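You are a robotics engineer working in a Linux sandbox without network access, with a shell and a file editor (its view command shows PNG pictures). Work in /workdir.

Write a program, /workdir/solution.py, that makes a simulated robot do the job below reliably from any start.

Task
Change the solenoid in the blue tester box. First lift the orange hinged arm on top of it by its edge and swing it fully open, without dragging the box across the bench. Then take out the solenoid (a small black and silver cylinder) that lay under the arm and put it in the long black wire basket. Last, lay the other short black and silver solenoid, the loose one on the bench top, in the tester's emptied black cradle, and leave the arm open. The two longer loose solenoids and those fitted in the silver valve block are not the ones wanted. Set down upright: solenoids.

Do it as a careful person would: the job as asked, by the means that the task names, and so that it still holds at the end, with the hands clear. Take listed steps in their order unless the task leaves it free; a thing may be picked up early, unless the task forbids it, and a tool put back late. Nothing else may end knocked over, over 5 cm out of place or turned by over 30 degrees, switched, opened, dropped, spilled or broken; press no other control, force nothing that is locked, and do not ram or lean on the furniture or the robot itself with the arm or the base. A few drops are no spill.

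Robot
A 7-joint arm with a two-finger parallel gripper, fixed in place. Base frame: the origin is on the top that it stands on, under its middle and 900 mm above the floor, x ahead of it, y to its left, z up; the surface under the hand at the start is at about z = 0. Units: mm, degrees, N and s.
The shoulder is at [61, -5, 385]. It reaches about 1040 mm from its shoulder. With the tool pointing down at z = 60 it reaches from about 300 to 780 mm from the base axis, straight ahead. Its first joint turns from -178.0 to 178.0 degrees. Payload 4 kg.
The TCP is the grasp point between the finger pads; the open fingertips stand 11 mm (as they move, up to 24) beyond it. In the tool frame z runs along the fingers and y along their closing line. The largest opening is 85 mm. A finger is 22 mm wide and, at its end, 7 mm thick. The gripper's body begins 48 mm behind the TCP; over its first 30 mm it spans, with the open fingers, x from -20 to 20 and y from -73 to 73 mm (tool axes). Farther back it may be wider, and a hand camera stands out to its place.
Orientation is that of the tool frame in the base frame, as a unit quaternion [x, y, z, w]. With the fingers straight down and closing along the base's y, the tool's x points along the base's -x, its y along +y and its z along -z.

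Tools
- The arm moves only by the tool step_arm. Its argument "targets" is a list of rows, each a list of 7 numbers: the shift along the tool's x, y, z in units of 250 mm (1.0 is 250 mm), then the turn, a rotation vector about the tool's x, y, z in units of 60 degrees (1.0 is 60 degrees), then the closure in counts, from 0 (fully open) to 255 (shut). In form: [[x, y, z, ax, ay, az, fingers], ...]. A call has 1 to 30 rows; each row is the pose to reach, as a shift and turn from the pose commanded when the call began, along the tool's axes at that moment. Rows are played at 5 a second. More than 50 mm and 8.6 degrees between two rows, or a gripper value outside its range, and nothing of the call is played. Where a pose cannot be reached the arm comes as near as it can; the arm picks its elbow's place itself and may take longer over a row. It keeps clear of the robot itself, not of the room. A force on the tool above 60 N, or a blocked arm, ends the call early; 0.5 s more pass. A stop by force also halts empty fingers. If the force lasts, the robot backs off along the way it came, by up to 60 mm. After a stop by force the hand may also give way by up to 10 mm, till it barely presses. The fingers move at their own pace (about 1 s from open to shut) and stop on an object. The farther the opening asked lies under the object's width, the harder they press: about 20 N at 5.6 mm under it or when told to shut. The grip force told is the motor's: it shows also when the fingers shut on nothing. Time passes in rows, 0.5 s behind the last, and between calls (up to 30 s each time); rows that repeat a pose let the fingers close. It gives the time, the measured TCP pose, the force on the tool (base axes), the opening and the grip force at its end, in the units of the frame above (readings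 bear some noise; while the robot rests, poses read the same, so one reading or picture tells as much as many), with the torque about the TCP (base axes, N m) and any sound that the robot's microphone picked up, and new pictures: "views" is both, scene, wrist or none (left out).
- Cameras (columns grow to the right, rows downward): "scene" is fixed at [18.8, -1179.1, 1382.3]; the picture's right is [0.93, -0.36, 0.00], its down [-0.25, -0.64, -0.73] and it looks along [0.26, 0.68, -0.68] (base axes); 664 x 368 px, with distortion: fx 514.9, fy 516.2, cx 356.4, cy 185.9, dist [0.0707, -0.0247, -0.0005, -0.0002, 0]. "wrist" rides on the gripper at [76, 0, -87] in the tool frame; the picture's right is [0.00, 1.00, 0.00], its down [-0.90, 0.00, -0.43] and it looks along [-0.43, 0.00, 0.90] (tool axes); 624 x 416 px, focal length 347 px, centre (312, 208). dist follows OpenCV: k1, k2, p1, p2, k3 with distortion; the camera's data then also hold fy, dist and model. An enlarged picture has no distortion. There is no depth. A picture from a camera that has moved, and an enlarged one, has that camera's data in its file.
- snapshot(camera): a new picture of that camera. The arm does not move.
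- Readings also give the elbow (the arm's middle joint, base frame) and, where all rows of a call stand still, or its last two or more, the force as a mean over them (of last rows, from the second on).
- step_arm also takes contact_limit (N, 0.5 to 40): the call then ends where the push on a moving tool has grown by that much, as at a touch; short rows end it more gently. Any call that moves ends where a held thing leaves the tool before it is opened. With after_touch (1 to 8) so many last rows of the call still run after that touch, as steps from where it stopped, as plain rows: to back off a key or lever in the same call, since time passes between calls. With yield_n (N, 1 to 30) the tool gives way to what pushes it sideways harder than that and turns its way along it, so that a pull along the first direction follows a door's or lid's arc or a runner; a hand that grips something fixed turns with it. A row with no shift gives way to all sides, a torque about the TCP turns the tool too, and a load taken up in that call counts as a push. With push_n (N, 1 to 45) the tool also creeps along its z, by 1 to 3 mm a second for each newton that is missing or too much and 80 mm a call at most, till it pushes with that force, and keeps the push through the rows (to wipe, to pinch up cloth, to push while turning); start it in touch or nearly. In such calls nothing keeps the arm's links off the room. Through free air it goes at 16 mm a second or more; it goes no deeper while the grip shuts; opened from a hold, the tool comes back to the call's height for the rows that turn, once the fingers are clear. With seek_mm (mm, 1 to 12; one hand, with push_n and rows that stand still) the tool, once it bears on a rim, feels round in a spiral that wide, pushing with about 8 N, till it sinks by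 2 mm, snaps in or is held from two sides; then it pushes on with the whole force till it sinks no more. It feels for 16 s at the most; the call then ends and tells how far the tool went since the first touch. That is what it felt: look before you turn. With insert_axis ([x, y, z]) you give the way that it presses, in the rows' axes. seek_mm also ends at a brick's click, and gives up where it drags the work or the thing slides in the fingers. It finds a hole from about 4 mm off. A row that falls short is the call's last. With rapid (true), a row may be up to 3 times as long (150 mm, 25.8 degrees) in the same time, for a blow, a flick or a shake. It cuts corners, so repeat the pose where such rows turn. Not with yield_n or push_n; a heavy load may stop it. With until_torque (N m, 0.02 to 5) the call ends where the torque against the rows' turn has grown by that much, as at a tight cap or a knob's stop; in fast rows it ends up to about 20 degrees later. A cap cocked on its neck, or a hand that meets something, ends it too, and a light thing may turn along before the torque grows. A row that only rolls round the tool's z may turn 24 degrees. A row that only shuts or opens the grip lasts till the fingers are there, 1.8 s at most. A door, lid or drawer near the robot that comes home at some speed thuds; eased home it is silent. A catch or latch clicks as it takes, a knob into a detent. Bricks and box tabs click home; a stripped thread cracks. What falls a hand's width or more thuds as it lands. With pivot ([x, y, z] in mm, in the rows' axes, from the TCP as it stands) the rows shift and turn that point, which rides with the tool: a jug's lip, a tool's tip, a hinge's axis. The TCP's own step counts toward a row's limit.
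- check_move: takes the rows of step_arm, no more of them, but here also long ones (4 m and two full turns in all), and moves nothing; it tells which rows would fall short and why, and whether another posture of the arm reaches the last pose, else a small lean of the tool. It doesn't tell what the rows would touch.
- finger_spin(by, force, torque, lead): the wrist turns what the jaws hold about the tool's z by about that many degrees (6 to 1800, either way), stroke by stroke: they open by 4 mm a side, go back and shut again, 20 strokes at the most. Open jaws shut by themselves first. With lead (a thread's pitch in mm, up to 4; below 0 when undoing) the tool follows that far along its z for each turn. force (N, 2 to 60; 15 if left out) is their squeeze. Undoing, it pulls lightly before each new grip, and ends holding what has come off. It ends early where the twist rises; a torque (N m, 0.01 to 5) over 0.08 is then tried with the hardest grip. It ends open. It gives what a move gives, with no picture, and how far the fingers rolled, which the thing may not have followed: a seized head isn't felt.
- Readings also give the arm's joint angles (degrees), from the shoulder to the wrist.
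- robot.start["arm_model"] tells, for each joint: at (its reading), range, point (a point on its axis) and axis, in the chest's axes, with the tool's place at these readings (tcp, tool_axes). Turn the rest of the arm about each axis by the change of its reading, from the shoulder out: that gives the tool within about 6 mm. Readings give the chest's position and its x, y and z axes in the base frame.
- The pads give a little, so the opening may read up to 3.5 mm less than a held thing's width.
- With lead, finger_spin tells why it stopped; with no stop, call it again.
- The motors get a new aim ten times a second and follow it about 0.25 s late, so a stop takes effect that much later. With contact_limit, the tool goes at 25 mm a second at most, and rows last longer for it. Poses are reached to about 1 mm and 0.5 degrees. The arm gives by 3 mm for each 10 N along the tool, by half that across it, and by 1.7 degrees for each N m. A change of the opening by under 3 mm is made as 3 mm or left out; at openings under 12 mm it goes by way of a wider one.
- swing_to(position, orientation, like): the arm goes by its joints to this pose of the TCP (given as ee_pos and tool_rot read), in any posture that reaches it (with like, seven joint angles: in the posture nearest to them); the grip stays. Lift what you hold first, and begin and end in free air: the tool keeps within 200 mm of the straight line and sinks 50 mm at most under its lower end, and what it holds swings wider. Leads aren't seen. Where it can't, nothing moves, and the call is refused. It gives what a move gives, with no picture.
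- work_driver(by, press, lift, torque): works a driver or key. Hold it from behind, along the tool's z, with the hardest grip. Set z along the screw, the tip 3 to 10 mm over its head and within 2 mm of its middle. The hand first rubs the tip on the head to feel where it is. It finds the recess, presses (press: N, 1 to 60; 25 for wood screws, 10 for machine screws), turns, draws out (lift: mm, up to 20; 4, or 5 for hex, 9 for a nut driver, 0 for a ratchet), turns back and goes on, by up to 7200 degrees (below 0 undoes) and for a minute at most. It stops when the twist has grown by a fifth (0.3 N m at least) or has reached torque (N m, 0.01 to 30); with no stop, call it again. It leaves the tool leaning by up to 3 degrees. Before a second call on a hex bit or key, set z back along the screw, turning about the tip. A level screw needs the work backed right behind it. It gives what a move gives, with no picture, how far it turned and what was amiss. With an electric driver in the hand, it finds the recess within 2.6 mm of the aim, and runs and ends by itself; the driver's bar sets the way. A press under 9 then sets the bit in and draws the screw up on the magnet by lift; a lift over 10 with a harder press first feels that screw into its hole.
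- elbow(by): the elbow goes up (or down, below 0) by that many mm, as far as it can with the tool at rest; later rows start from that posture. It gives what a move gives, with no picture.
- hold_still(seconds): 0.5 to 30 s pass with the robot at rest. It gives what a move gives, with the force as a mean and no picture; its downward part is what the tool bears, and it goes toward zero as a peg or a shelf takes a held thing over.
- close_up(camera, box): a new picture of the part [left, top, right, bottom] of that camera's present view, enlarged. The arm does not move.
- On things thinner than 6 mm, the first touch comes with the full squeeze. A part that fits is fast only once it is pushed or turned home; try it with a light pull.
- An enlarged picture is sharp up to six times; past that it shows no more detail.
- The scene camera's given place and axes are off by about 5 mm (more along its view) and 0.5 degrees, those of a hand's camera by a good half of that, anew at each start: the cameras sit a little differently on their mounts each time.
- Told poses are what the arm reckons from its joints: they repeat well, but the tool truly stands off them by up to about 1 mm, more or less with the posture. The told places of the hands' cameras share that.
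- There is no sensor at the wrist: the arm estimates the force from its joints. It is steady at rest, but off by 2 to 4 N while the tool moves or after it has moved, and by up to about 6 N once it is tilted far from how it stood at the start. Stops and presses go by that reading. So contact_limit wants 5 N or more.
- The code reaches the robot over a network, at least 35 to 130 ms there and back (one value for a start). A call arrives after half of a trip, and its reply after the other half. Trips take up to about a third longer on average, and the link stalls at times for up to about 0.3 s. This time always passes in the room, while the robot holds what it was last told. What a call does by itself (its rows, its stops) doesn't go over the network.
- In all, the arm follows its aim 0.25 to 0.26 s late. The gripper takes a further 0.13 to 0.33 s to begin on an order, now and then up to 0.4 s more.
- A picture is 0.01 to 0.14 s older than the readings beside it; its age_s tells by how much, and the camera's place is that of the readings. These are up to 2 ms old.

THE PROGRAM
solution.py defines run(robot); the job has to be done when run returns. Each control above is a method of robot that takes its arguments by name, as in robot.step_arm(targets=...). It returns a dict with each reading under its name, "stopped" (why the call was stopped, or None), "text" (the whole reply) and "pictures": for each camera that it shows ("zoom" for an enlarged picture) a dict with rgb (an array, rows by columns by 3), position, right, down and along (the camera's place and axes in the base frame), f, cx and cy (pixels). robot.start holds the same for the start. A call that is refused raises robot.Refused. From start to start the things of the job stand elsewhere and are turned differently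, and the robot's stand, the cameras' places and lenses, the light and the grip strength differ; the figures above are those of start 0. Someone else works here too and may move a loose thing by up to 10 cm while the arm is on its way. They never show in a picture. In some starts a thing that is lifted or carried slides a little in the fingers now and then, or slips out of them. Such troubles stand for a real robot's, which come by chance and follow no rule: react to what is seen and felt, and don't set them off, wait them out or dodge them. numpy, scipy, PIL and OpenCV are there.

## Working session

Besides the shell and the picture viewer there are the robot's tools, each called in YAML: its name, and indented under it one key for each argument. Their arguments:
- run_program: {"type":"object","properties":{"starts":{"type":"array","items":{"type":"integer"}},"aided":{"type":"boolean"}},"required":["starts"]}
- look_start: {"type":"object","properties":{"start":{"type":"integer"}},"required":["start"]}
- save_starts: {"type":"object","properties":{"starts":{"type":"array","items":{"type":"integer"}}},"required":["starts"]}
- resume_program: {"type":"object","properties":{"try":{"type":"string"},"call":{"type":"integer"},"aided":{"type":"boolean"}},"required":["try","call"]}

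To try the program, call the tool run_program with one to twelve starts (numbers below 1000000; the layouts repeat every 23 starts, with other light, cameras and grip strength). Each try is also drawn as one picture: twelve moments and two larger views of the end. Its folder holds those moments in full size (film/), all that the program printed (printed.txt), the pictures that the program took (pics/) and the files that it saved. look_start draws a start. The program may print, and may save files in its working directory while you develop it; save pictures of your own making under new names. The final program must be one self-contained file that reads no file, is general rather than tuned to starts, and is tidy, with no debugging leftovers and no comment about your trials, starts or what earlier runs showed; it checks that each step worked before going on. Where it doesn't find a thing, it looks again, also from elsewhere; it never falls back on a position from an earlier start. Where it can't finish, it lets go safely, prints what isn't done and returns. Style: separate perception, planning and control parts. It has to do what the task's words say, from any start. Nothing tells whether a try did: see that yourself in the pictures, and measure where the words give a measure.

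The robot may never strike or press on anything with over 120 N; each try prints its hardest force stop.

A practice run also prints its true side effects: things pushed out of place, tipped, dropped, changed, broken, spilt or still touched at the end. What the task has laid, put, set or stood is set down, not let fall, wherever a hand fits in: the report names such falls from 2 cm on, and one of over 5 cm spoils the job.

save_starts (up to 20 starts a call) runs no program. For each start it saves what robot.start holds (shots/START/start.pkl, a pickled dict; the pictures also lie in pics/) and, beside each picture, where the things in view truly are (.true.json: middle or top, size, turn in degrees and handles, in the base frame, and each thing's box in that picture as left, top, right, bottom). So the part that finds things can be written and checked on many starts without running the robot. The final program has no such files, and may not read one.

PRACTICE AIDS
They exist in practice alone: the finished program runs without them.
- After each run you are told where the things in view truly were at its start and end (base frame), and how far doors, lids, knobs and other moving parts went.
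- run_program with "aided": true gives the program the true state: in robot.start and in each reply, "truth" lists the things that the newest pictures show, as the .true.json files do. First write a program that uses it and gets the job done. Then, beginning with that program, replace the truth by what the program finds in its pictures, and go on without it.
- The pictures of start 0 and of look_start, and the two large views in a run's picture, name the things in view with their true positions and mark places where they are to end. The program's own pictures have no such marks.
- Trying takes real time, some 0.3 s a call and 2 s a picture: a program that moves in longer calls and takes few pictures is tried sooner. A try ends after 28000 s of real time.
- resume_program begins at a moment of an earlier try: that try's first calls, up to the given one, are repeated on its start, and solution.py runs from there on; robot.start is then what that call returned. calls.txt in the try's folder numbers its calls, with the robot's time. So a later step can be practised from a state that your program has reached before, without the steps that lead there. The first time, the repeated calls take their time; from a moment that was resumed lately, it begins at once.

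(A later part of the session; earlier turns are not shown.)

```bash
cd /workdir/dev; cat p3_basket.py p4_sol.py
```

```text
# ---- the basket -----------------------------------------------------------------------

def basket_frame(count):
    """The twelve frame wires: points along each (12, count, 3) and its two faces' normals (12, 2, 3)."""
    half = np.array([Basket.HALF_LENGTH, Basket.HALF_WIDTH, (Basket.RIM - Basket.FLOOR_RING) / 2])
    middle = UP * (Basket.RIM + Basket.FLOOR_RING) / 2
    wires, normals = [], []
    for along, (first, second) in enumerate(((1, 2), (0, 2), (0, 1))):
        for one, other in itertools.product((-1, 1), repeat=2):
            pair = np.array([np.eye(3)[first] * one, np.eye(3)[second] * other])
            steps = np.linspace(-0.85, 0.85, count)[:, None] * np.eye(3)[along]
            wires.append(middle + half * (pair.sum(0) + steps))
            normals.append(pair)
    return np.array(wires), np.array(normals)


def on_outline(view, wires, normals, poses):
    """For each level pose, which of the wires lie on the basket's outline: (m, 12)."""
    to_eye = view.camera.p - place_flat(wires.mean(1), poses)
    facing = [(place_flat(normals[:, k], poses * [0, 0, 1]) * to_eye).sum(-1) > 0 for k in (0, 1)]
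    return facing[0] != facing[1]


def mesh_map(view):
    """Near 1 where the picture is filled with fine pattern, 0 where it is plain, NaN behind the hand."""
    light = np.log(view.rgb.astype(np.float32).mean(2) + 25)
    grain = blur(np.abs(blur(light, 0.5) - blur(light, 1.6)), 1.0)
    grain = cv2.medianBlur(np.clip(grain * 2500, 1, 255).astype(np.uint8), 11).astype(np.float32)
    mesh = ramp(np.log(grain / np.percentile(grain, 35)), 0.5, 1.5) * (1 - blue_map(view))
    return np.where(view.free_mask() > 0, mesh, np.float32("nan"))


def guess_baskets(view, near):
    """Rough poses of dark, finely patterned boxes of the basket's size in the arm's reach; best and nearest first."""
    places = lattice(np.arange(-1200, 1201, 25), np.arange(-1200, 1201, 25), [Basket.RIM / 2])
    mesh = mesh_map(view)
    distance = np.hypot(places[:, 0], places[:, 1])
    places = places[(distance > 400) & (distance < 1150) & (sample(blur(np.nan_to_num(mesh), 5), view.project(places)) > 0.3)]
    if not len(places):
        return []
    light = blur(view.brightness(), 3 * np.median([view.pixels_per_mm(place) for place in places]))
    wires, normals = basket_frame(6)
    inner, outer = (wires + gap * normals.sum(1)[:, None] for gap in (-10, 14))
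    volume = lattice(np.linspace(-160, 160, 8), (-25, 25), (25, 70, 115))

    def score(poses):
        seen = lambda image, points: sample(image, view.project(place_flat(points.reshape(-1, 3), poses)),
                                            np.nan).reshape((len(poses),) + points.shape[:-1])
        darker = np.clip(seen(light, outer) - seen(light, inner), -0.4, 0.4)
        per_wire = np.nan_to_num(seen(mesh, inner) - seen(mesh, outer) + darker, nan=0.2).mean(2)
        share = on_outline(view, wires, normals, poses) * np.repeat([2.0, 1.0, 1.0], 4)
        return (per_wire * share).sum(1) / share.sum(1) + np.nan_to_num(seen(mesh, volume), nan=0.5).mean(1)

    grid = [np.column_stack([places[:, :2], np.full(len(places), yaw)]) for yaw in range(0, 180, 9)]
    peaks = distinct_peaks(np.vstack(grid), np.concatenate([score(poses) for poses in grid]), (60, 60, 20), 8)
    rows, scores = map(np.array, zip(*(climb(score, peak, (10, 10, 4), 3) for peak in peaks)))
    merits = np.where(scores > 1.0, scores - np.linalg.norm(rows[:, :2] - near[:2], axis=1) / 1500, -np.inf)
    return [Pose.flat(*row) for row in distinct_peaks(rows, merits, (150, 150, 180), 2)]


def frame_wires(view, light, pose, half_gap, half_length, reach):
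    """Shift along the pose's y, and strength, of the best fit of the four frame wires that run along its x."""
    shifts = np.arange(-reach - 8, reach + 8.1, 0.5)
    energy = np.zeros(len(shifts))
    for (z, weight), side in itertools.product(((Basket.RIM, 1.0), (Basket.FLOOR_RING, 0.7)), (-1, 1)):
        points = lattice(side * half_gap + shifts, np.linspace(-half_length, half_length, 120), [z])[:, [1, 0, 2]]
        steps = np.gradient(sample(light, view.project(pose.to_world(points)), np.nan).reshape(len(shifts), 3, 40), axis=0)
        energy += weight * np.sqrt(np.abs(np.nansum(steps, 2) / np.isfinite(steps).sum(2).clip(20))).mean(1)
    strength = np.convolve(energy, np.where(np.abs(np.arange(-8, 8.1, 0.5)) <= 3, 1 / 13, -0.5 / 20), "valid")
    return shifts[16 + np.argmax(strength)], strength.max()


def fit_basket(view, guess):
    """The basket's exact pose from its frame wires, seen from above; None if they are not there."""
    light, pose = view.brightness(), guess
    for yaws, reach in ((np.arange(-8, 8.1, 0.8), 25), (np.arange(-0.8, 0.9, 0.2), 4)):
        turned = [Pose.flat(*pose.p[:2], pose.yaw + yaw) for yaw in yaws]
        fits = [frame_wires(view, light, each, Basket.HALF_WIDTH, 160, reach) for each in turned]
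        pose, (across, sides) = max(zip(turned, fits), key=lambda pair: pair[1][1])
        pose = pose.moved(pose.R[:, 1] * across)
        along, ends = frame_wires(view, light, pose.turned(UP, -90), Basket.HALF_LENGTH, 36, 90)
        pose = pose.moved(pose.R[:, 0] * along)
    DEBUG('basket fit', pose.p, pose.yaw, sides, ends)
    return pose if sides > 0.7 and ends > 0.3 else None


def refit_basket(view, basket, hand):
    """The basket's pose, corrected from a close view of the frame round the hand; None if the frame is not there."""
    light, beside_hand = view.brightness(), basket.moved(basket.R[:, 0] * basket.to_local(hand)[0])
    across, sides = frame_wires(view, light, beside_hand, Basket.HALF_WIDTH, 80, 7)
    along, ends = frame_wires(view, light, basket.turned(UP, -90), Basket.HALF_LENGTH, 36, 100)
    DEBUG('rim', across, sides, along, ends)
    if sides < 0.45 or abs(across) > 6.5:
        return None
    return basket.moved(basket.R @ [along if ends > 0.4 else 0, across, 0])


# ---- the solenoids --------------------------------------------------------------------

@functools.lru_cache(maxsize=None)
def round_edges(kind):
    """Edge points of the round parts as seen from +z: rows of [point, direction, weight]."""
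    def flanks(start, end, radius, count):
        return [(x, side * radius, 0, 1, 0, 0, 1.5) for x in np.linspace(start, end, 2 * count + 1)[1::2] for side in (-1, 1)]

    def arc(x, radius, count, far_side=False):
        angles = np.radians(np.linspace(-62, 62, count) + 180 * far_side)
        return [(x, radius * np.sin(a), radius * np.cos(a), 0, np.cos(a), -np.sin(a), 1.0) for a in angles]

    rows = flanks(kind.back + 1, kind.FRONT - 2, kind.RADIUS, 10)
    for x, radius in ((kind.back + 0.3, kind.RADIUS - 0.2), (kind.FRONT, kind.DISC_RADIUS)):
        rows += arc(x, radius, 9) + arc(x, radius, 7, far_side=True)
    land = kind.FRONT + 0.7
    for start, end, radius in kind.necks:
        rows += flanks(land, start, kind.NOZZLE_RADIUS, 2) + flanks(start, end, radius, 2)
        rows += arc(start, kind.NOZZLE_RADIUS - 0.2, 4) + arc(end, kind.NOZZLE_RADIUS - 0.2, 4)
        land = end
    rows += flanks(land, kind.tip, kind.NOZZLE_RADIUS, 2)
    rows += arc(kind.tip, kind.NOZZLE_RADIUS - 0.2, 4) + arc(kind.tip, kind.NOZZLE_RADIUS - 0.2, 4, far_side=True)
    return np.array(rows, np.float32)


@functools.lru_cache(maxsize=None)
def connector_edges():
    """Edge points of the block, bars and tabs: rows of [point, direction, weight, one face's normal, the other's]."""
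    rows = []
    for box, weight in zip((Solenoid.BLOCK, *Solenoid.GOLD_BARS, *Solenoid.COPPER_TABS), (0.55, 0.9, 0.9, 0.9, 0.9)):
        half = (box[1] - box[0]) / 2
        for (along, first, second), one, other in itertools.product(((X, Y, UP), (Y, UP, X), (UP, X, Y)), (-1, 1), (-1, 1)):
            count = max(round(half @ along / 1.9), 1)
            for share in np.linspace(-1, 1, 2 * count + 1)[1::2]:
                point = box.mean(0) + half * (along * share + first * one + second * other)
                rows.append((*point, *along, weight * (half @ along) / count, *first * one, *second * other))
    return np.array(rows, np.float32)


def hidden_by_solenoid(kind, points, to_eye, connector):
    """Which of its own points (in its own frame) the solenoid hides from the eye."""
    (x, y, z), (dx, dy, dz) = np.moveaxis(points, -1, 0), np.moveaxis(np.where(np.abs(to_eye) < 1e-4, 1e-4, to_eye), -1, 0)

    def slab(start, rate, low, high):
        one, other = (low - start) / rate, (high - start) / rate
        return np.minimum(one, other), np.maximum(one, other)

    def tube(radius):
        rate = dy * dy + dz * dz
        nearest = -(y * dy + z * dz) / rate
        half = np.sqrt(np.maximum(nearest * nearest - (y * y + z * z - radius * radius) / rate, 0))
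        return nearest - half, nearest + half

    def crossed(*spans):
        return functools.reduce(np.minimum, [end for _, end in spans]) - functools.reduce(
            np.maximum, [start for start, _ in spans], 0) > 1.0

    hidden = (crossed(tube(kind.RADIUS - 0.4), slab(x, dx, kind.back + 0.4, kind.FRONT - 0.3))
              | crossed(tube(kind.NOZZLE_RADIUS - 1), slab(x, dx, kind.tip - 3, kind.tip - 0.2)))
    if connector:
        low, high = (kind.BLOCK + [[0.2], [-0.2]]).tolist()
        hidden |= crossed(*map(slab, (x, y, z), (dx, dy, dz), low, high))
    return hidden


class SolenoidMatcher:
    """Scores poses of a solenoid in one view: by the direction of the picture's edges wherever the solenoid
    should show one, and by its black can, bright nozzle and coppery contacts."""

    DIRECTIONS = 12

    def __init__(self, view, near):
        self.view, self.scale = view, view.pixels_per_mm(near)
        sigma = max(0.3 * self.scale, 0.7)
        colour = blur(np.log(view.rgb.astype(np.float32) + 20), sigma)

        def slopes(image):
            gx, gy = (cv2.Sobel(image, cv2.CV_32F, *order) * sigma / 8 for order in ((1, 0), (0, 1)))
            xx, yy, xy = (gx * gx).mean(2), (gy * gy).mean(2), (gx * gy).mean(2)
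            return np.sqrt(xx + yy), np.arctan2(-2 * xy, yy - xx)

        slope, twice_angle = slopes(colour)
        crisp = np.maximum(slope - slopes(blur(colour, 2 * sigma))[0], 0)
        strength = view.free_mask() * 1.5 * crisp ** 2 / (crisp ** 2 + 0.5 * cv2.dilate(crisp, np.ones((5, 5))) ** 2 + 0.012 ** 2)
        self.edges = [strength * np.maximum(np.cos(twice_angle - np.float32(2 * np.pi * k / self.DIRECTIONS)), 0) ** 3
                      for k in range(self.DIRECTIONS)]
        self.light, self.warmth = blur(view.brightness(), 0.8 * self.scale), colour[..., 0] - colour[..., 2]
        self.paint, self.maps = ramp(np.abs(blur(self.warmth, self.scale) - 0.05), 0.3, 0.6), {}

    def blurred_maps(self, softness):
        """How much an edge of each direction stands out from the clutter round it (stacked), and the copper's tint."""
        around = lambda image, mm: cv2.blur(image, (int(mm * self.scale) | 1,) * 2)
        spread = [np.minimum(blur(edges, softness * self.scale) * (0.6 + 2 * softness), 1) for edges in self.edges]
        copper = ramp(self.warmth - around(self.warmth, 30).clip(0), 0.1, 0.35)
        return np.vstack([each - around(each, 12) for each in spread]), blur(copper, softness * self.scale)

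    def pixels(self, points, origins, axes):
        return self.view.project(origins[:, None] + points @ axes.transpose(0, 2, 1))

    def shades(self, kind, origins, axes):
        """How black the can is times how bright the nozzle is (0 to 1), less any colour that they show."""
        can = self.pixels(lattice(np.linspace(kind.back + 5, -9, 3), (-7, 7), (-5, 5)), origins, axes)
        nozzle = self.pixels(lattice(np.linspace(13, kind.tip - 2, 3), [0], [0]), origins, axes)
        share = lambda pixels, low, high: np.nan_to_num(ramp(sample(self.light, pixels, np.nan), low, high), nan=0.4).mean(1)
        return (share(can, 5.3, 4.5) * share(nozzle, 3.9, 5.0)
                - 0.7 * (sample(self.paint, can).mean(1) + sample(self.paint, nozzle).mean(1)))

    def score(self, kind, origins, axes, softness, connector=True):
        """Without the connector, the score is the same at any roll."""
        eye = ((self.view.camera.p - origins)[:, None] @ axes).astype(np.float32)
        towards = eye[:, 0] / np.linalg.norm(eye, axis=2)
        up = towards * np.float32([0, 1, 1]) / np.linalg.norm(towards[:, 1:], axis=1, keepdims=True)
        facing = np.stack([np.broadcast_to(X, up.shape), np.cross(up, X), up], 1).astype(np.float32)
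        edges = round_edges(kind)
        parts = [(edges[:, :3] @ facing, edges[:, 3:6] @ facing, np.tile(edges[:, 6], (len(eye), 1)))]
        if connector:
            edges = connector_edges()
            faces = (towards @ edges[:, 7:10].T > 0.03).astype(int) + (towards @ edges[:, 10:].T > 0.03)
            parts.append((*(np.tile(edges[:, k:k + 3], (len(eye), 1, 1)) for k in (0, 3)),
                          edges[:, 6] * np.float32([0, 1, 0.4])[faces]))
        points, along, weights = (np.concatenate(each, 1) for each in zip(*parts))
        to_eye = (eye - points) / np.linalg.norm(eye, axis=2, keepdims=True)
        weights = weights * ~hidden_by_solenoid(kind, points, to_eye, connector) * np.sqrt(1.2 - (along * towards[:, None]).sum(2) ** 2)

        if softness not in self.maps:
            self.maps[softness] = self.blurred_maps(softness)
        edge_maps, copper = self.maps[softness]
        pixels = self.pixels(points, origins, axes)
        u, v = np.moveaxis(self.pixels(points + along, origins, axes) - pixels, -1, 0)
        pixels = np.clip(pixels, 0, self.view.size - 1)
        pixels[..., 1] += np.round(np.arctan2(v, u) / np.pi * self.DIRECTIONS) % self.DIRECTIONS * self.view.size[1]
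        agreement = sample(edge_maps, pixels)
        score = (weights * (agreement - 0.05)).sum(1) + 15 * self.shades(kind, origins, axes)
        if connector:
            contacts = np.tile(np.vstack([kind.GOLD_BARS, kind.COPPER_TABS]).mean(1) + UP, (len(eye), 1, 1))
            in_sight = ~hidden_by_solenoid(kind, contacts, (eye - contacts) / np.linalg.norm(eye, axis=2, keepdims=True), True)
            score += 3 * (in_sight * (sample(copper, self.pixels(contacts, origins, axes)) - 0.15)).sum(1)
        return score


@dataclass(frozen=True)
class Sighting:
    """A fit of a solenoid to one or more views."""
    kind: Solenoid
    pose: Pose
    score: float
    matchers: tuple
    SURE, LIKELY = 33.0, 26.0

    @property
    def plainly_upright(self):
        return self.score > self.SURE + 5 and tilt_of(self.pose) < 9

    def refined(self, softness, spread=(1, 1, 1, 2, 3, 4), floor=None):
        """The best fit near this one. With a floor, the solenoid should rest on or just above that."""
        def score(rows):
            origins, axes = solenoid_poses(rows, self.pose)
            total = np.mean([each.score(self.kind, origins, axes, softness) for each in self.matchers], 0)
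            gap = 0 if floor is None else origins[:, 2] - self.kind.depth_below_origin(axes) - floor
            return total - np.maximum(-gap, 0.4 * gap)

        row, value = evolve(score, np.zeros(6), np.multiply(spread, softness), 9)
        origins, axes = solenoid_poses(row[None], self.pose)
        return replace(self, pose=Pose(origins[0], axes[0]), score=value)

    def body_fitted(self, softness, spread):
        """The best fit of the round parts alone: place, heading and pitch."""
        frame = Pose.flat(*self.pose.p[:2], self.pose.yaw, self.pose.p[2])

        def score(rows):
            total = np.mean([each.score(self.kind, *solenoid_poses(rows, frame), softness, False) for each in self.matchers], 0)
            return total - 0.04 * np.abs(rows[:, 4]) - 0.1 * np.abs(rows[:, 2])

        row, value = evolve(score, [0, 0, 0, 0, pitch_of(self.pose), 0], (*spread, 0), 8, 72)
        origins, axes = solenoid_poses(row[None], frame)
        return replace(self, pose=Pose(origins[0], axes[0]), score=value)

    def roll_fitted(self, floor=None):
        """The best fit at any roll about this one's axis. With a floor, it is moved onto that along the line of sight."""
        rows = lattice((-0.7, 0.7), (-0.6, 0.6), [0], [0], (-7, 0, 7), range(-180, 180, 4))
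        scores = sum(each.score(self.kind, *solenoid_poses(rows, self.pose), 0.6) for each in self.matchers)
        fits = []
        for origin, axes in zip(*solenoid_poses(np.array(distinct_peaks(rows, scores, (9, 9, 1, 1, 20, 14), 4)), self.pose)):
            if floor is not None:
                ray = origin - self.matchers[0].view.camera.p
                origin = origin + ray * (floor + self.kind.depth_below_origin(axes) - origin[2]) / ray[2]
            fits.append(replace(self, pose=Pose(origin, axes)).refined(0.6, (1.2, 1.2, 1.5, 3, 6, 5), floor))
        return best_of([fit.refined(0.4, floor=floor) for fit in best_of(fits, 2)], 1)[0]

    def triangulated(self, matchers):
        """Fitted afresh with these further views, which fix its height and show more of its roll."""
        joint = replace(self, matchers=(*self.matchers, *matchers))
        ray = unit(self.matchers[0].view.camera.p - self.pose.p)
        starts = [replace(joint, pose=self.pose.moved(ray * nearer)) for nearer in (-10, 0, 10, 20, 30)]
        body = best_of([start.body_fitted(0.9, (2, 2, 4, 5, 10)) for start in starts], 1)[0]
        return body.body_fitted(0.6, (0.8, 0.8, 1.5, 2, 4)).roll_fitted()

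    def is_the_other_kind(self):
        other = replace(self, kind=OLD if self.kind is NEW else NEW)
        DEBUG('kinds', other.refined(0.7).refined(0.4).score, self.refined(0.4).score)
        return other.refined(0.7).refined(0.4).score > self.refined(0.4).score + 1


def solenoid_poses(rows, frame):
    """Origins and axes for rows of [x, y, z, yaw, pitch, roll] given in a frame."""
    return frame.to_world(rows[:, :3]), frame.R @ Rotation.from_euler("ZYX", rows[:, 3:], degrees=True).as_matrix()


def best_of(sightings, count):
    """The best few sightings that differ from each other."""
    kept = []
    for new in sorted(sightings, key=lambda sighting: -sighting.score):
        if all(np.linalg.norm(new.pose.p - old.pose.p) > 4 or angle_between(new.pose.R, old.pose.R) > 10 for old in kept):
            kept.append(new)
    return kept[:count]


def spot_solenoids(matcher, kind, places):
    """Rough, level poses of the likeliest solenoids with their origins at any of these places."""
    rows = np.column_stack([np.repeat(places, 30, 0), np.tile(np.arange(0, 360, 12), len(places))])
    ahead = heading(rows[:, 3])
    can, nozzle = (sample(matcher.light, matcher.view.project(rows[:, :3] + x * ahead), np.nan) for x in (-17, 17))
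    rows = np.pad(rows[(can < 5.4) & (nozzle > 3.9) & (nozzle > can - 0.3)], ((0, 0), (0, 2)))
    if not len(rows):
        return []

    def in_parts(score, rows):
        return np.concatenate([score(kind, *solenoid_poses(part, WORLD)) for part in np.array_split(rows, len(rows) // 500 + 1)])

    rows = rows[np.argsort(-in_parts(matcher.shades, rows))[:12000]]
    scores = in_parts(functools.partial(matcher.score, softness=1.6, connector=False), rows)
    return [Pose.flat(*row[[0, 1, 3, 2]]) for row in distinct_peaks(rows, scores, (7, 7, 1, 20, 1, 1), 14)]


def search_solenoid(view, kind, places):
    """The best sighting of a solenoid that rests at one of these places (at its axis's height); None if there is none."""
    matcher = SolenoidMatcher(view, places.mean(0))
    bodies = best_of([Sighting(kind, pose, 0.0, (matcher,)).body_fitted(0.9, (2.5, 2.5, 0, 7, 14))
                      for pose in spot_solenoids(matcher, kind, places)], 5)
    bodies = best_of([body.body_fitted(0.6, (0.8, 0.8, 2, 2.5, 6)) for body in bodies], 2)
    floor_under = lambda point: places[np.argmin(np.linalg.norm(places - point, axis=1)), 2] - kind.RADIUS
    return next(iter(best_of([body.roll_fitted(floor_under(body.pose.p)) for body in bodies], 1)), None)


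def shows_black(view, places):
    """Whether a black patch, large enough for part of a can, lies at any of these places."""
    size = int(5 * view.pixels_per_mm(places.mean(0))) | 1
    light = cv2.dilate(np.nan_to_num(view.brightness(), nan=6.0), np.ones((size, size)))
    return sample(light, view.project(places), 6.0).min() < 4.5


def small_things(view, level):
    """Places at this level where a lone, partly black thing of about a can's size lies, likeliest first."""
    span = np.arange(-960, 961, 3.0)
    places = lattice(span, span, [level])
    light = sample(view.brightness(), view.project(places), np.nan).reshape(len(span), -1)
    light = np.nan_to_num(light, nan=float(np.nanmedian(view.brightness())))
    darkest = cv2.blur(cv2.erode(light, np.ones((4, 4))), (5, 5))
    around = cv2.blur(cv2.erode(light, np.ones((2, 2))), (3, 3))
    shifted = lambda angle, mm: np.roll(around, np.round(mm / 3 * heading(angle)[:2]).astype(int), (0, 1))
    near = np.array([shifted(angle, 27) for angle in range(0, 360, 30)])
    far = np.array([shifted(angle, 39) for angle in range(0, 360, 15)])
    lone = np.minimum(np.minimum(near[:6], near[6:]).max(0), np.sort(far, 0)[2]) - np.maximum(darkest, 3.3)
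    lone = (np.minimum(lone, 0.9) - 0.5 * np.abs(far - np.median(far, 0)).mean(0)).ravel()
    distance = np.hypot(places[:, 0], places[:, 1])
    likely = (lone > 0.15) & (distance > 150) & (distance < 950)
    return distinct_peaks(places[likely], lone[likely], (45, 45, 1), 8)
```

```bash
cd /workdir/dev; cat p5_plan.py
```

```text
# ======================================================================================
# Planning
# ======================================================================================

TRAVEL_HEIGHT = 250.0


class Kinematics:
    """The arm in its elbow-up posture, with the upper arm untwisted."""
    LIMITS = np.array([172, 122, 170, 143, 170, 114, 171])
    STRETCH_MARGIN, LEAST_WRIST_BEND = 5.0, 10.0

    def __init__(self, start):
        model = start["arm_model"]
        chest = Pose(np.array(start["chest position"]), np.array(start["chest axes"]).T)
        joints = chest.to_world(model["point"] + [model["tcp"]])
        self.shoulder = np.append(joints[0, :2], joints[1, 2])
        self.upper, self.fore, self.hand = (np.linalg.norm(joints[k + 2] - joints[k]) for k in (1, 3, 5))
        self.stretch = self.upper + self.fore - self.STRETCH_MARGIN

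    def bearing(self, point):
        return azimuth(point - self.shoulder)

    def radius(self, point):
        return np.linalg.norm((point - self.shoulder)[:2])

    def polar(self, bearing, radius, z):
        return self.shoulder * [1, 1, 0] + heading(bearing) * radius + UP * z

    def joints(self, tool):
        """Joint angles for a tool pose; None if it is out of reach or close to a limit."""
        wrist = tool.p - self.hand * tool.R[:, 2] - self.shoulder
        distance = np.linalg.norm(wrist)
        if not abs(self.upper - self.fore) < distance <= self.stretch:
            return None
        elbow = np.arccos((distance ** 2 - self.upper ** 2 - self.fore ** 2) / (2 * self.upper * self.fore))
        lift = np.arccos(wrist[2] / distance) - np.arctan2(self.fore * np.sin(elbow), self.upper + self.fore * np.cos(elbow))
        rest = (turn(UP, azimuth(wrist)) @ turn(Y, np.degrees(lift + elbow))).T @ tool.R @ np.diag([-1, -1, 1])
        angles = np.array([azimuth(wrist), np.degrees(lift), 0, np.degrees(elbow), -azimuth(rest[:, 2]),
                           np.degrees(np.arccos(np.clip(rest[2, 2], -1, 1))), -azimuth([-rest[2, 0], rest[2, 1]])])
        return angles if (np.abs(angles) <= self.LIMITS).all() and angles[5] >= self.LEAST_WRIST_BEND else None

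    def reaches(self, *tools):
        return all(self.joints(tool) is not None for tool in tools)

    def spin(self, tool):
        """The tool's turn about its own z, from where its x points away from the shoulder."""
        return self.to_polar(tool)[5]

    def to_polar(self, tool):
        """A pose as [bearing, radius, z] of the wrist, the lean (2) and the spin; none of them wraps in use."""
        wrist = tool.p - self.hand * tool.R[:, 2]
        local = turn(UP, -self.bearing(wrist)) @ tool.R
        lean = unit(np.cross(-UP, local[:, 2])) * np.degrees(np.arccos(np.clip(-local[2, 2], -1, 1)))
        spin = azimuth(Rotation.from_rotvec(-lean, degrees=True).apply(local[:, 0]))
        return np.array([self.bearing(wrist), self.radius(wrist), wrist[2], lean[0], lean[1], spin])

    def from_polar(self, values):
        bearing, radius, z, lean_x, lean_y, spin = values
        R = turn(UP, bearing) @ Rotation.from_rotvec([lean_x, lean_y, 0], degrees=True).as_matrix() @ pointing_down(spin)
        return Pose(self.polar(bearing, radius, z) + self.hand * R[:, 2], R)

    def raised(self, tool, z):
        """The tool brought up to this height, drawn towards the shoulder as far as the arm's reach asks."""
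        tool = tool.at_height(max(z, tool.p[2]))
        wrist = tool.p - self.hand * tool.R[:, 2] - self.shoulder
        excess = np.linalg.norm(wrist[:2]) - np.sqrt(max((self.stretch - 1) ** 2 - wrist[2] ** 2, 0))
        return tool.moved(-max(excess, 0) * heading(azimuth(wrist)))

    def route(self, start, goal):
        """Poses from start to goal that go round the base at travel height and keep the wrist within its turn."""
        first, last = (self.to_polar(self.raised(tool, TRAVEL_HEIGHT)) for tool in (start, goal))
        return [self.from_polar(values) for values in np.linspace(first, last, 13)] + [goal]


def in_steps(start, waypoints, mm, degrees):
    """Evenly paced poses through the waypoints, at most `mm` and `degrees` apart, slower at both ends."""
    poses = [start, *waypoints]
    lengths = [max(np.linalg.norm(b.p - a.p) / mm, angle_between(a.R, b.R) / degrees, 1e-6) for a, b in zip(poses, poses[1:])]
    marks = np.concatenate([[0], np.cumsum(lengths)])
    count = int(np.ceil(marks[-1]))
    pace = np.ones(count) if count < 4 else np.concatenate([[0.5], np.ones(count - 1), [0.5]])
    steps = []
    for mark in np.cumsum(pace) / pace.sum() * marks[-1]:
        k = min(np.searchsorted(marks, mark), len(lengths))
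        a, b, share = poses[k - 1], poses[k], (mark - marks[k - 1]) / lengths[k - 1]
        swing = Rotation.from_rotvec(Rotation.from_matrix(a.R.T @ b.R).as_rotvec() * share).as_matrix()
        steps.append(Pose(a.p + (b.p - a.p) * share, a.R @ swing))
    return steps


@dataclass(frozen=True)
class Fork:
    """The fingers as a loose fork round the orange arm's free edge, beside its knob."""
    skew: float
    OPENING, BESIDE_KNOB, BITE = 40.0, 30.0, 12.0

    def at(self, angle, depth=BITE, gap=0.0):
        """The tool in the tester's frame, with the edge `depth` inside the fork and `gap` off the lower finger."""
        lean = turn(X, np.interp(angle, (40, Tester.ARM_OPEN), (30, -5))) @ pointing_down(0)
        edge = Tester.arm_points([self.BESIDE_KNOB, Tester.ARM_LENGTH, -Tester.ARM_HALF_THICKNESS], angle)
        R = lean @ turn(Y, -self.skew)
        return Pose(edge + lean[:, 2] * depth - R[:, 2] * Hand.fingertip(self.OPENING) - R[:, 1] * (self.OPENING / 2 - gap), R)

    def path(self, angle):
        """From before the edge at this angle, onto it, and round to just short of the arm's stop."""
        sweep = [self.at(each) for each in np.linspace(angle, Tester.ARM_OPEN - 3, 27)]
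        return [self.at(angle, -25, 3), self.at(angle, self.BITE - 1, 3), *sweep]


@dataclass(frozen=True)
class Grip:
    """A way to hold a solenoid."""
    centre: float         # along the solenoid, midway between the pads
    width: float
    hold: float           # from the TCP out to the solenoid's axis
    across: bool = False  # whether the fingers close across its axis, not along it

    @staticmethod
    def by_ends(kind):
        """The hand can lean far to either side, and so roll the solenoid upright."""
        return Grip(kind.middle[0], kind.length, Hand.fingertip(kind.length) - 5)

    @staticmethod
    def by_block(kind):
        """Less firm than by the ends, but the solenoid hangs out beyond the fingertips."""
        return Grip(0.0, kind.BLOCK_LENGTH, Hand.fingertip(kind.BLOCK_LENGTH) + kind.RADIUS + 1)

    @staticmethod
    def by_can(kind):
        """For a solenoid with an end that the fingers cannot get at."""
        return Grip(-18.5, 2 * kind.RADIUS, Hand.fingertip(2 * kind.RADIUS) - 4, across=True)

    @property
    def opening(self):
        return self.width + 14

    def held(self, side, lean):
        """The solenoid's pose in the tool frame, with the hand leaning about its axis; `side` says which way round."""
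        R = turn(UP, 90 * self.across) @ turn(Y, lean) @ np.column_stack([side * Y, side * X, -UP])
        return Pose(UP * self.hold - R[:, 0] * self.centre, R)


@dataclass(frozen=True)
class SetDown:
    """A way into the basket: waypoints from above the rim down, and the gap left under the solenoid."""
    path: list
    gap: float
    pitch: float
    lean: float

    def moved(self, shift):
        return replace(self, path=[pose.moved(shift) for pose in self.path])


@dataclass(frozen=True)
class Grasp:
    grip: Grip
    tool: Pose
    held: Pose
    set_down: SetDown = None

    def following(self, planned, seen):
        """Carried over to a slightly different pose of the solenoid, keeping the hand's lean."""
        swing, centre = turn(UP, seen.yaw - planned.yaw), X * self.grip.centre
        return replace(self, tool=Pose(seen.to_world(centre) + swing @ (self.tool.p - planned.to_world(centre)),
                                       swing @ self.tool.R))


def lift_over_rim(positions, orientations, boxes, margin):
    """How far each tool pose (in the basket's frame) has to rise for these boxes to pass down clear of the walls."""
    rings = [rectangle_outline(Basket.HALF_LENGTH + out, Basket.HALF_WIDTH + out, Basket.RIM, 6)
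             for out in (-1 - margin, Basket.WIRE + margin)]
    hooks = lattice((-162, 162), (-40, -33, 33, 40), [Basket.RIM])
    rim = np.vstack(rings + [hooks])
    rim = rim[np.abs(rim[:, 0] - positions[:, 0].mean()) < 140 + np.ptp(positions[:, 0]) / 2]
    starts = ((rim - positions[:, None]) @ orientations).astype(np.float32)
    upward = np.where(np.abs(orientations[:, None, 2]) < 1e-4, 1e-4, orientations[:, None, 2]).astype(np.float32)
    lift = np.full(len(positions), -np.inf)
    for low, high in np.asarray(boxes, np.float32):
        one, other = (low - starts) / upward, (high - starts) / upward
        near, far = np.minimum(one, other), np.maximum(one, other)
        enter = np.maximum(np.maximum(near[..., 0], near[..., 1]), near[..., 2])
        leave = np.minimum(np.minimum(far[..., 0], far[..., 1]), far[..., 2])
        lift = np.maximum(lift, np.where(enter < leave, -enter, -np.inf).max(1))
    return lift


class Workplace:
    """What is known of the tester and the basket, and the poses planned from that."""
    ABOVE_GRASP, MOST_LEAN = 50.0, 50.0

    def __init__(self, arm):
        self.arm, self.tester, self.basket = arm, None, None

    def near_end_first(self, basket):
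        """The basket's pose with its x running away from the robot or to the robot's right."""
        return basket if basket.R[:, 0] @ heading(self.arm.bearing(basket.p) - 45) > 0 else basket.turned(UP, 180)

    # ---- where things lie ----

    def in_basket(self, points):
        if self.basket is None:
            return False
        return (np.abs(self.basket.to_local(points)[..., :2]) < (Basket.HALF_LENGTH, Basket.HALF_WIDTH)).all(-1)

    def over_tester(self, points, half_size=(Tester.HALF_LENGTH, Tester.HALF_DEPTH)):
        return (np.abs(self.tester.to_local(points)[..., :2]) < half_size).all(-1)

    def resting(self, points):
        """The points at the height of the axis of a solenoid that lies there."""
        on_base = self.over_tester(points, (Tester.BASE_HALF_LENGTH, Tester.BASE_HALF_DEPTH))
        floor = np.select([on_base, self.over_tester(points), self.in_basket(points)],
                          [Tester.CRADLE_FLOOR, Tester.TOP, Basket.FLOOR])
        return points * [1, 1, 0] + UP * (floor[..., None] + Solenoid.RADIUS)

    def in_cradle(self, kind, pose):
        x, y, z = self.tester.to_local(pose.to_world(kind.middle))
        return (abs(x) < Tester.RAIL_HALF_LENGTH - kind.length / 2 + 2 and abs(y) < 6
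                and abs(z - Tester.CRADLE_FLOOR - kind.RADIUS) < 4 and abs(wrap(pose.yaw - self.tester.yaw, 180)) < 12)

    # ---- poses to look from ----

    def survey_poses(self):
        """High views that between them cover the bench round the robot."""
        return [Pose(self.arm.polar(bearing, 430, 400), pointing_down(bearing)).turned(Y, 20) for bearing in (0, -45, -90, 45, 90)]

    def overview(self, point):
        """A high pose that has this place well inside the hand camera's picture."""
        bearing = self.arm.bearing(point)
        return self.arm.raised(Pose(point * [1, 1, 0] + heading(bearing) * 30, pointing_down(bearing)), 360)

    def calibration_poses(self, point):
        """Three views of a place, turned and raised enough to tell the camera's errors from the place's own."""
        bearing = self.arm.bearing(point)
        return [Pose(point + UP * height - heading(bearing + spin) * back, pointing_down(bearing + spin))
                for spin, height, back in ((80, 110, 40), (0, 220, 20), (-80, 110, 40))]

    def view_of_basket(self, basket, mount):
        """A reachable pose with the camera as nearly over the basket's middle as may be, and all of it in view."""
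        rim = basket.to_world(rectangle_outline(Basket.HALF_LENGTH, Basket.HALF_WIDTH, Basket.RIM, 90))
        for place in sorted(lattice(range(0, -301, -20), range(0, -121, -20), (410, 440, 470)),
                            key=lambda place: np.hypot(place[0], 3 * place[1]) + place[2]):
            eye = basket.to_world(place)
            ahead = unit(rim.mean(0) - eye)
            for swivel, dip in itertools.product((0, 25, 50), (9, 3)):
                right = turn(UP, -swivel) @ basket.R[:, 0]
                right = unit(right - ahead * (right @ ahead))
                camera = Pose(eye, np.column_stack([right, np.cross(ahead, right), ahead])).turned(X, -dip)
                seen = camera.to_local(rim)
                if (np.abs(seen[:, :2] / seen[:, 2:]) < Hand.FIELD_OF_VIEW).all() and self.arm.reaches(camera * mount.inverse()):
                    return camera * mount.inverse()
        return None

    def view_of(self, point, mount):
        """A pose at travel height or above that has this place in good view."""
        if self.in_basket(point):
            return self.view_of_basket(self.basket, mount)
        from_front = Pose(self.tester.p + UP * TRAVEL_HEIGHT, pointing_down(self.tester.yaw - 90))
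        if self.over_tester(point) and self.arm.reaches(from_front):
            return from_front
        bearing, radius = self.arm.bearing(point), self.arm.radius(point)
        tool = Pose(self.arm.polar(bearing, max(radius - 30, 275), TRAVEL_HEIGHT), pointing_down(bearing))
        return self.arm.raised(tool.turned(Y, np.clip((radius - 650) / 8, 0, 30)), TRAVEL_HEIGHT)

    def side_views(self, pose):
        """Poses that show a solenoid from either side."""
        height = max(pose.p[2] + 110, Basket.RIM + 36)
        for side in (90, -90):
            tools = (Pose(pose.at_height(height).p + heading(yaw) * (height - pose.p[2]) / 4, pointing_down(yaw))
                     for yaw in pose.yaw + side + np.array([0, 25, -25]))
            yield from itertools.islice((tool for tool in tools if self.arm.reaches(tool, self.arm.raised(tool, TRAVEL_HEIGHT))
                                         and self.hand_is_clear(tool, Hand.WIDEST)), 1)

    def search_views(self, point, mount):
        """Where to look for a solenoid that went missing at this point: (pose, middle of the area, its radius)."""
        areas = [(point, 150)] + [(thing.p, radius) for thing, radius in ((self.tester, 150), (self.basket, 150))
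                                  if np.linalg.norm((thing.p - point)[:2]) < 350]
        views = [(self.view_of(middle, mount), middle, radius) for middle, radius in areas] + [(self.overview(point), point, 290)]
        return [view for view in views if view[0] is not None and self.arm.reaches(view[0])]

    # ---- room for the hand ----

    def hand_is_clear(self, tool, opening):
        points = tool.to_world(hand_points(round(opening)))
        if points[:, 2].min() < (Basket.FLOOR if self.in_basket(tool.p) else 0) + 1:
            return False
        x, y, z = self.tester.to_local(points).T
        behind_arm = (y - Tester.HINGE[1]) - (z - Tester.HINGE[2]) * np.tan(np.radians(Tester.ARM_OPEN - 90))
        if ((np.abs(x) < 57) & (behind_arm > -12) & (behind_arm < 30) & (z < Tester.HINGE[2] + Tester.ARM_LENGTH + 4)).any():
            return False
        if any(((np.abs(x) > x0) & (np.abs(x) < x1) & (y > y0) & (y < y1) & (z < top)).any()
               for (x0, x1), (y0, y1), top in Tester.KEEP_OUT):
            return False
        if self.basket is None or np.linalg.norm((tool.p - self.basket.p)[:2]) > 330:
            return True
        local = self.basket.inverse() * tool
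        return lift_over_rim(local.p[None], local.R[None], Hand.boxes(opening), 1.0)[0] <= 0

    def admits(self, tool, grip):
        return (self.arm.reaches(tool, tool.moved(UP * self.ABOVE_GRASP))
                and all(self.hand_is_clear(tool, opening) for opening in (grip.opening, grip.width)))

    # ---- opening the tester ----

    def plan_opening(self, angle):
        """The fork's path from this opening angle on; None if the robot cannot reach all of it."""
        paths = ([self.tester * pose for pose in Fork(skew).path(angle)] for skew in (22, 11, 0))
        return next((path for path in paths if self.arm.reaches(*path)), None)

    # ---- into the cradle ----

    def cradle_poses(self, held):
        """Tool poses that lay a solenoid held like this in the cradle: (cost, tool), cheapest first."""
        end, roll = lattice((0, 180), range(-180, 180, 5)).T
        axes = self.tester.R @ Rotation.from_euler("ZX", np.column_stack([end, roll]), degrees=True).as_matrix()
        lean = np.degrees(np.arccos(np.clip(-axes[:, 2] @ held.R[2], -1, 1)))
        costs = 4 * np.abs(roll) + 0.3 * lean + 3 * np.maximum(lean - 35, 0) + end / 36
        for index in np.argsort(costs):
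            for gap in (0.5, 3.0, 6.0) if lean[index] <= self.MOST_LEAN else ():
                middle = self.tester.to_world(UP * (Tester.CRADLE_FLOOR + Solenoid.RADIUS + gap))
                yield costs[index], Pose(middle - axes[index] @ NEW.middle, axes[index]) * held.inverse()

    def plan_laying(self, grip, held):
        """(cost, tool) of the best way into the cradle; the tool is None if there is none."""
        return next((option for option in self.cradle_poses(held) if self.admits(option[1], grip)), (np.inf, None))

    def grasps(self, kind, pose):
        """Ways to take a solenoid as it lies: (cost, grasp). Off the tester, things unseen may stand close by."""
        free_lean = 35 if self.over_tester(pose.p) else 20
        for grip, leans, tips in ((Grip.by_ends(kind), range(-50, 51, 5), range(-15, 16, 5)),
                                  (Grip.by_can(kind), range(-20, 21, 10), range(-40, 41, 10))):
            centre = pose.to_world(X * grip.centre)
            for side, lean, tip in itertools.product((1, -1), leans, tips):
                held = grip.held(side, lean + side * roll_of(pose))
                square = pose * held.inverse()
                swing = turn(square.R[:, int(grip.across)], tip)
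                tool = Pose(centre + swing @ (square.p - centre), swing @ square.R)
                slant = np.degrees(np.arccos(np.clip(-tool.R[2, 2], -1, 1)))
                cost = (0.3 * slant + 5 * max(slant - free_lean, 0) + (150 if grip.across else 3 * abs(tip))
                        + 0.2 * max(abs(self.arm.spin(tool)) - 120, 0))
                yield cost, Grasp(grip, tool, tool.inverse() * pose if grip.across else held)

    def plan_grasp_for_cradle(self, kind, pose, missed):
        """The grasp from which the solenoid can be laid in the cradle most nearly upright, unlike any that missed."""
        options = [(cost + 120 * sum(np.linalg.norm(grasp.tool.p - tool.p) < 15 and angle_between(grasp.tool.R, tool.R) < 25
                                     for tool in missed), next(self.cradle_poses(grasp.held), [np.inf])[0], grasp)
                   for cost, grasp in self.grasps(kind, pose)]
        best, best_cost = None, np.inf
        for cost, least_laying_cost, grasp in sorted(options, key=lambda option: option[0] + option[1]):
            if cost + least_laying_cost >= best_cost:
                break
            if self.admits(grasp.tool, grasp.grip):
                cost += self.plan_laying(grasp.grip, grasp.held)[0]
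                if cost < best_cost:
                    best, best_cost = grasp, cost
        DEBUG('grasp', best_cost, best and best.grip.width, best and self.arm.to_polar(best.tool)[3:])
        return best

    # ---- into the basket ----

    def plan_set_down(self, kind, grip, held, any_roll=False):
        """The hand is about as wide as the basket and the arm near full stretch: search place, turn and lean
        for the least fall. With any_roll the grasp is still to be chosen, and will make up for the lean."""
        entry_shift, entry_height, half_way = -20 * X, Basket.RIM + 35, 80.0
        axis = held.to_world([[kind.back, 0, 0], [kind.FRONT, 0, 0]])
        body = np.array([axis.min(0) - [13, 0, 12], axis.max(0) + [13, 0, 12]])
        boxes = np.vstack([Hand.boxes(grip.opening), [body]])
        pads = np.vstack([corners(box) for width in (grip.width, grip.opening) for box in Hand.fingers(width)[[0, 1, 4, 5]]])
        shoulder = self.basket.to_local(self.arm.shoulder)

        def judge(rows):
            R = Rotation.from_euler("ZYX", rows[:, 2:], degrees=True).as_matrix() @ pointing_down(-90)
            p = np.column_stack([rows[:, :2], np.zeros(len(rows))]) - R[:, :, 2] * grip.hold
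            rise, solenoid_up = R[:, 2], R[:, 2] @ held.R
            resting = Basket.FLOOR - (rise @ axis.T).min(1) + kind.RADIUS * np.sqrt(1 - solenoid_up[:, 0] ** 2)
            p[:, 2] = np.maximum.reduce([resting, Basket.FLOOR + 1 - (rise @ pads.T).min(1),
                                         p[:, 2] + lift_over_rim(p, R, boxes, 3.0)])
            gap, pitch = p[:, 2] - resting, np.abs(rows[:, 3])
            roll = 0 if any_roll else np.abs(np.degrees(np.arctan2(solenoid_up[:, 1], solenoid_up[:, 2])))
            entry = p + entry_shift + UP * (entry_height - resting - gap + grip.hold)[:, None]
            stretch = np.max([np.linalg.norm(place - self.arm.hand * R[:, :, 2] - shoulder, axis=1)
                              for place in (p, p + UP * half_way, entry)], 0)
            spin = np.abs(wrap(self.basket.yaw - 90 + rows[:, 2] - self.arm.bearing(self.basket.to_world([-90, 0, 0]))))
            cost = (gap * (1 + pitch / 15) + 0.35 * pitch + 0.08 * np.abs(rows[:, 4]) + 0.05 * np.abs(rows[:, 2])
                    + 0.3 * roll + 2 * np.maximum(roll - 3, 0) + 5 * np.maximum(stretch - self.arm.stretch + 1, 0)
                    + np.maximum(spin - 164, 0) + 10 * np.maximum(np.abs(rows[:, 1]) - 28, 0))
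            return cost, gap, p, R, entry

        random, best_row, best_cost = np.random.default_rng(0), None, np.inf
        for middle in ([-80, -10, 0, -3, 2], [-75, 10, 0, -12, 14]):
            spread = np.array([20, 10, 6, 8, 8])
            for _ in range(12):
                rows = middle + spread * random.standard_normal((160, 5))
                costs = judge(rows)[0]
                elite = rows[np.argsort(costs)[:16]]
                middle, spread = elite.mean(0), 0.4 * spread + 0.75 * elite.std(0)
                if costs.min() < best_cost:
                    best_row, best_cost = elite[0], costs.min()
        _, gap, p, R, entry = (values[0] for values in judge(best_row[None]))
        path = [self.basket * Pose(place, R) for place in (entry, p + UP * half_way, p)]
        DEBUG('set-down', grip.width, best_row, gap, best_cost)
        return SetDown(path, gap, abs(best_row[3]), best_row[4]) if self.arm.reaches(*path) else None

    def plan_grasp_for_basket(self, kind, pose):
        """The grasp of an upright solenoid in the cradle: by its ends where that leaves next to no fall in the
        basket, else by its block. The camera faces away from the open arm."""
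        side = 1 if (pose.R[:, 0] @ self.tester.R[:, 0]) < 0 else -1
        for grip, widest_gap in ((Grip.by_ends(kind), 10.0), (Grip.by_block(kind), 25.0)):
            plan = self.plan_set_down(kind, grip, grip.held(side, 0), any_roll=True)
            if plan is not None and plan.gap * (1 + plan.pitch / 25) <= widest_gap:
                held = grip.held(side, plan.lean)
                return Grasp(grip, pose * held.inverse(), held, plan)
        return None


@functools.lru_cache(maxsize=None)
def hand_points(opening):
    """Points that fill the hand, closely on the fingers."""
    boxes = Hand.boxes(opening)
    steps = np.where(boxes[:, 1, 2] > 0, 4.0, 14.0)
    return np.vstack([lattice(*[np.linspace(low, high, int((high - low) / step) + 2) for low, high in box.T])
                      for box, step in zip(boxes, steps)])
```

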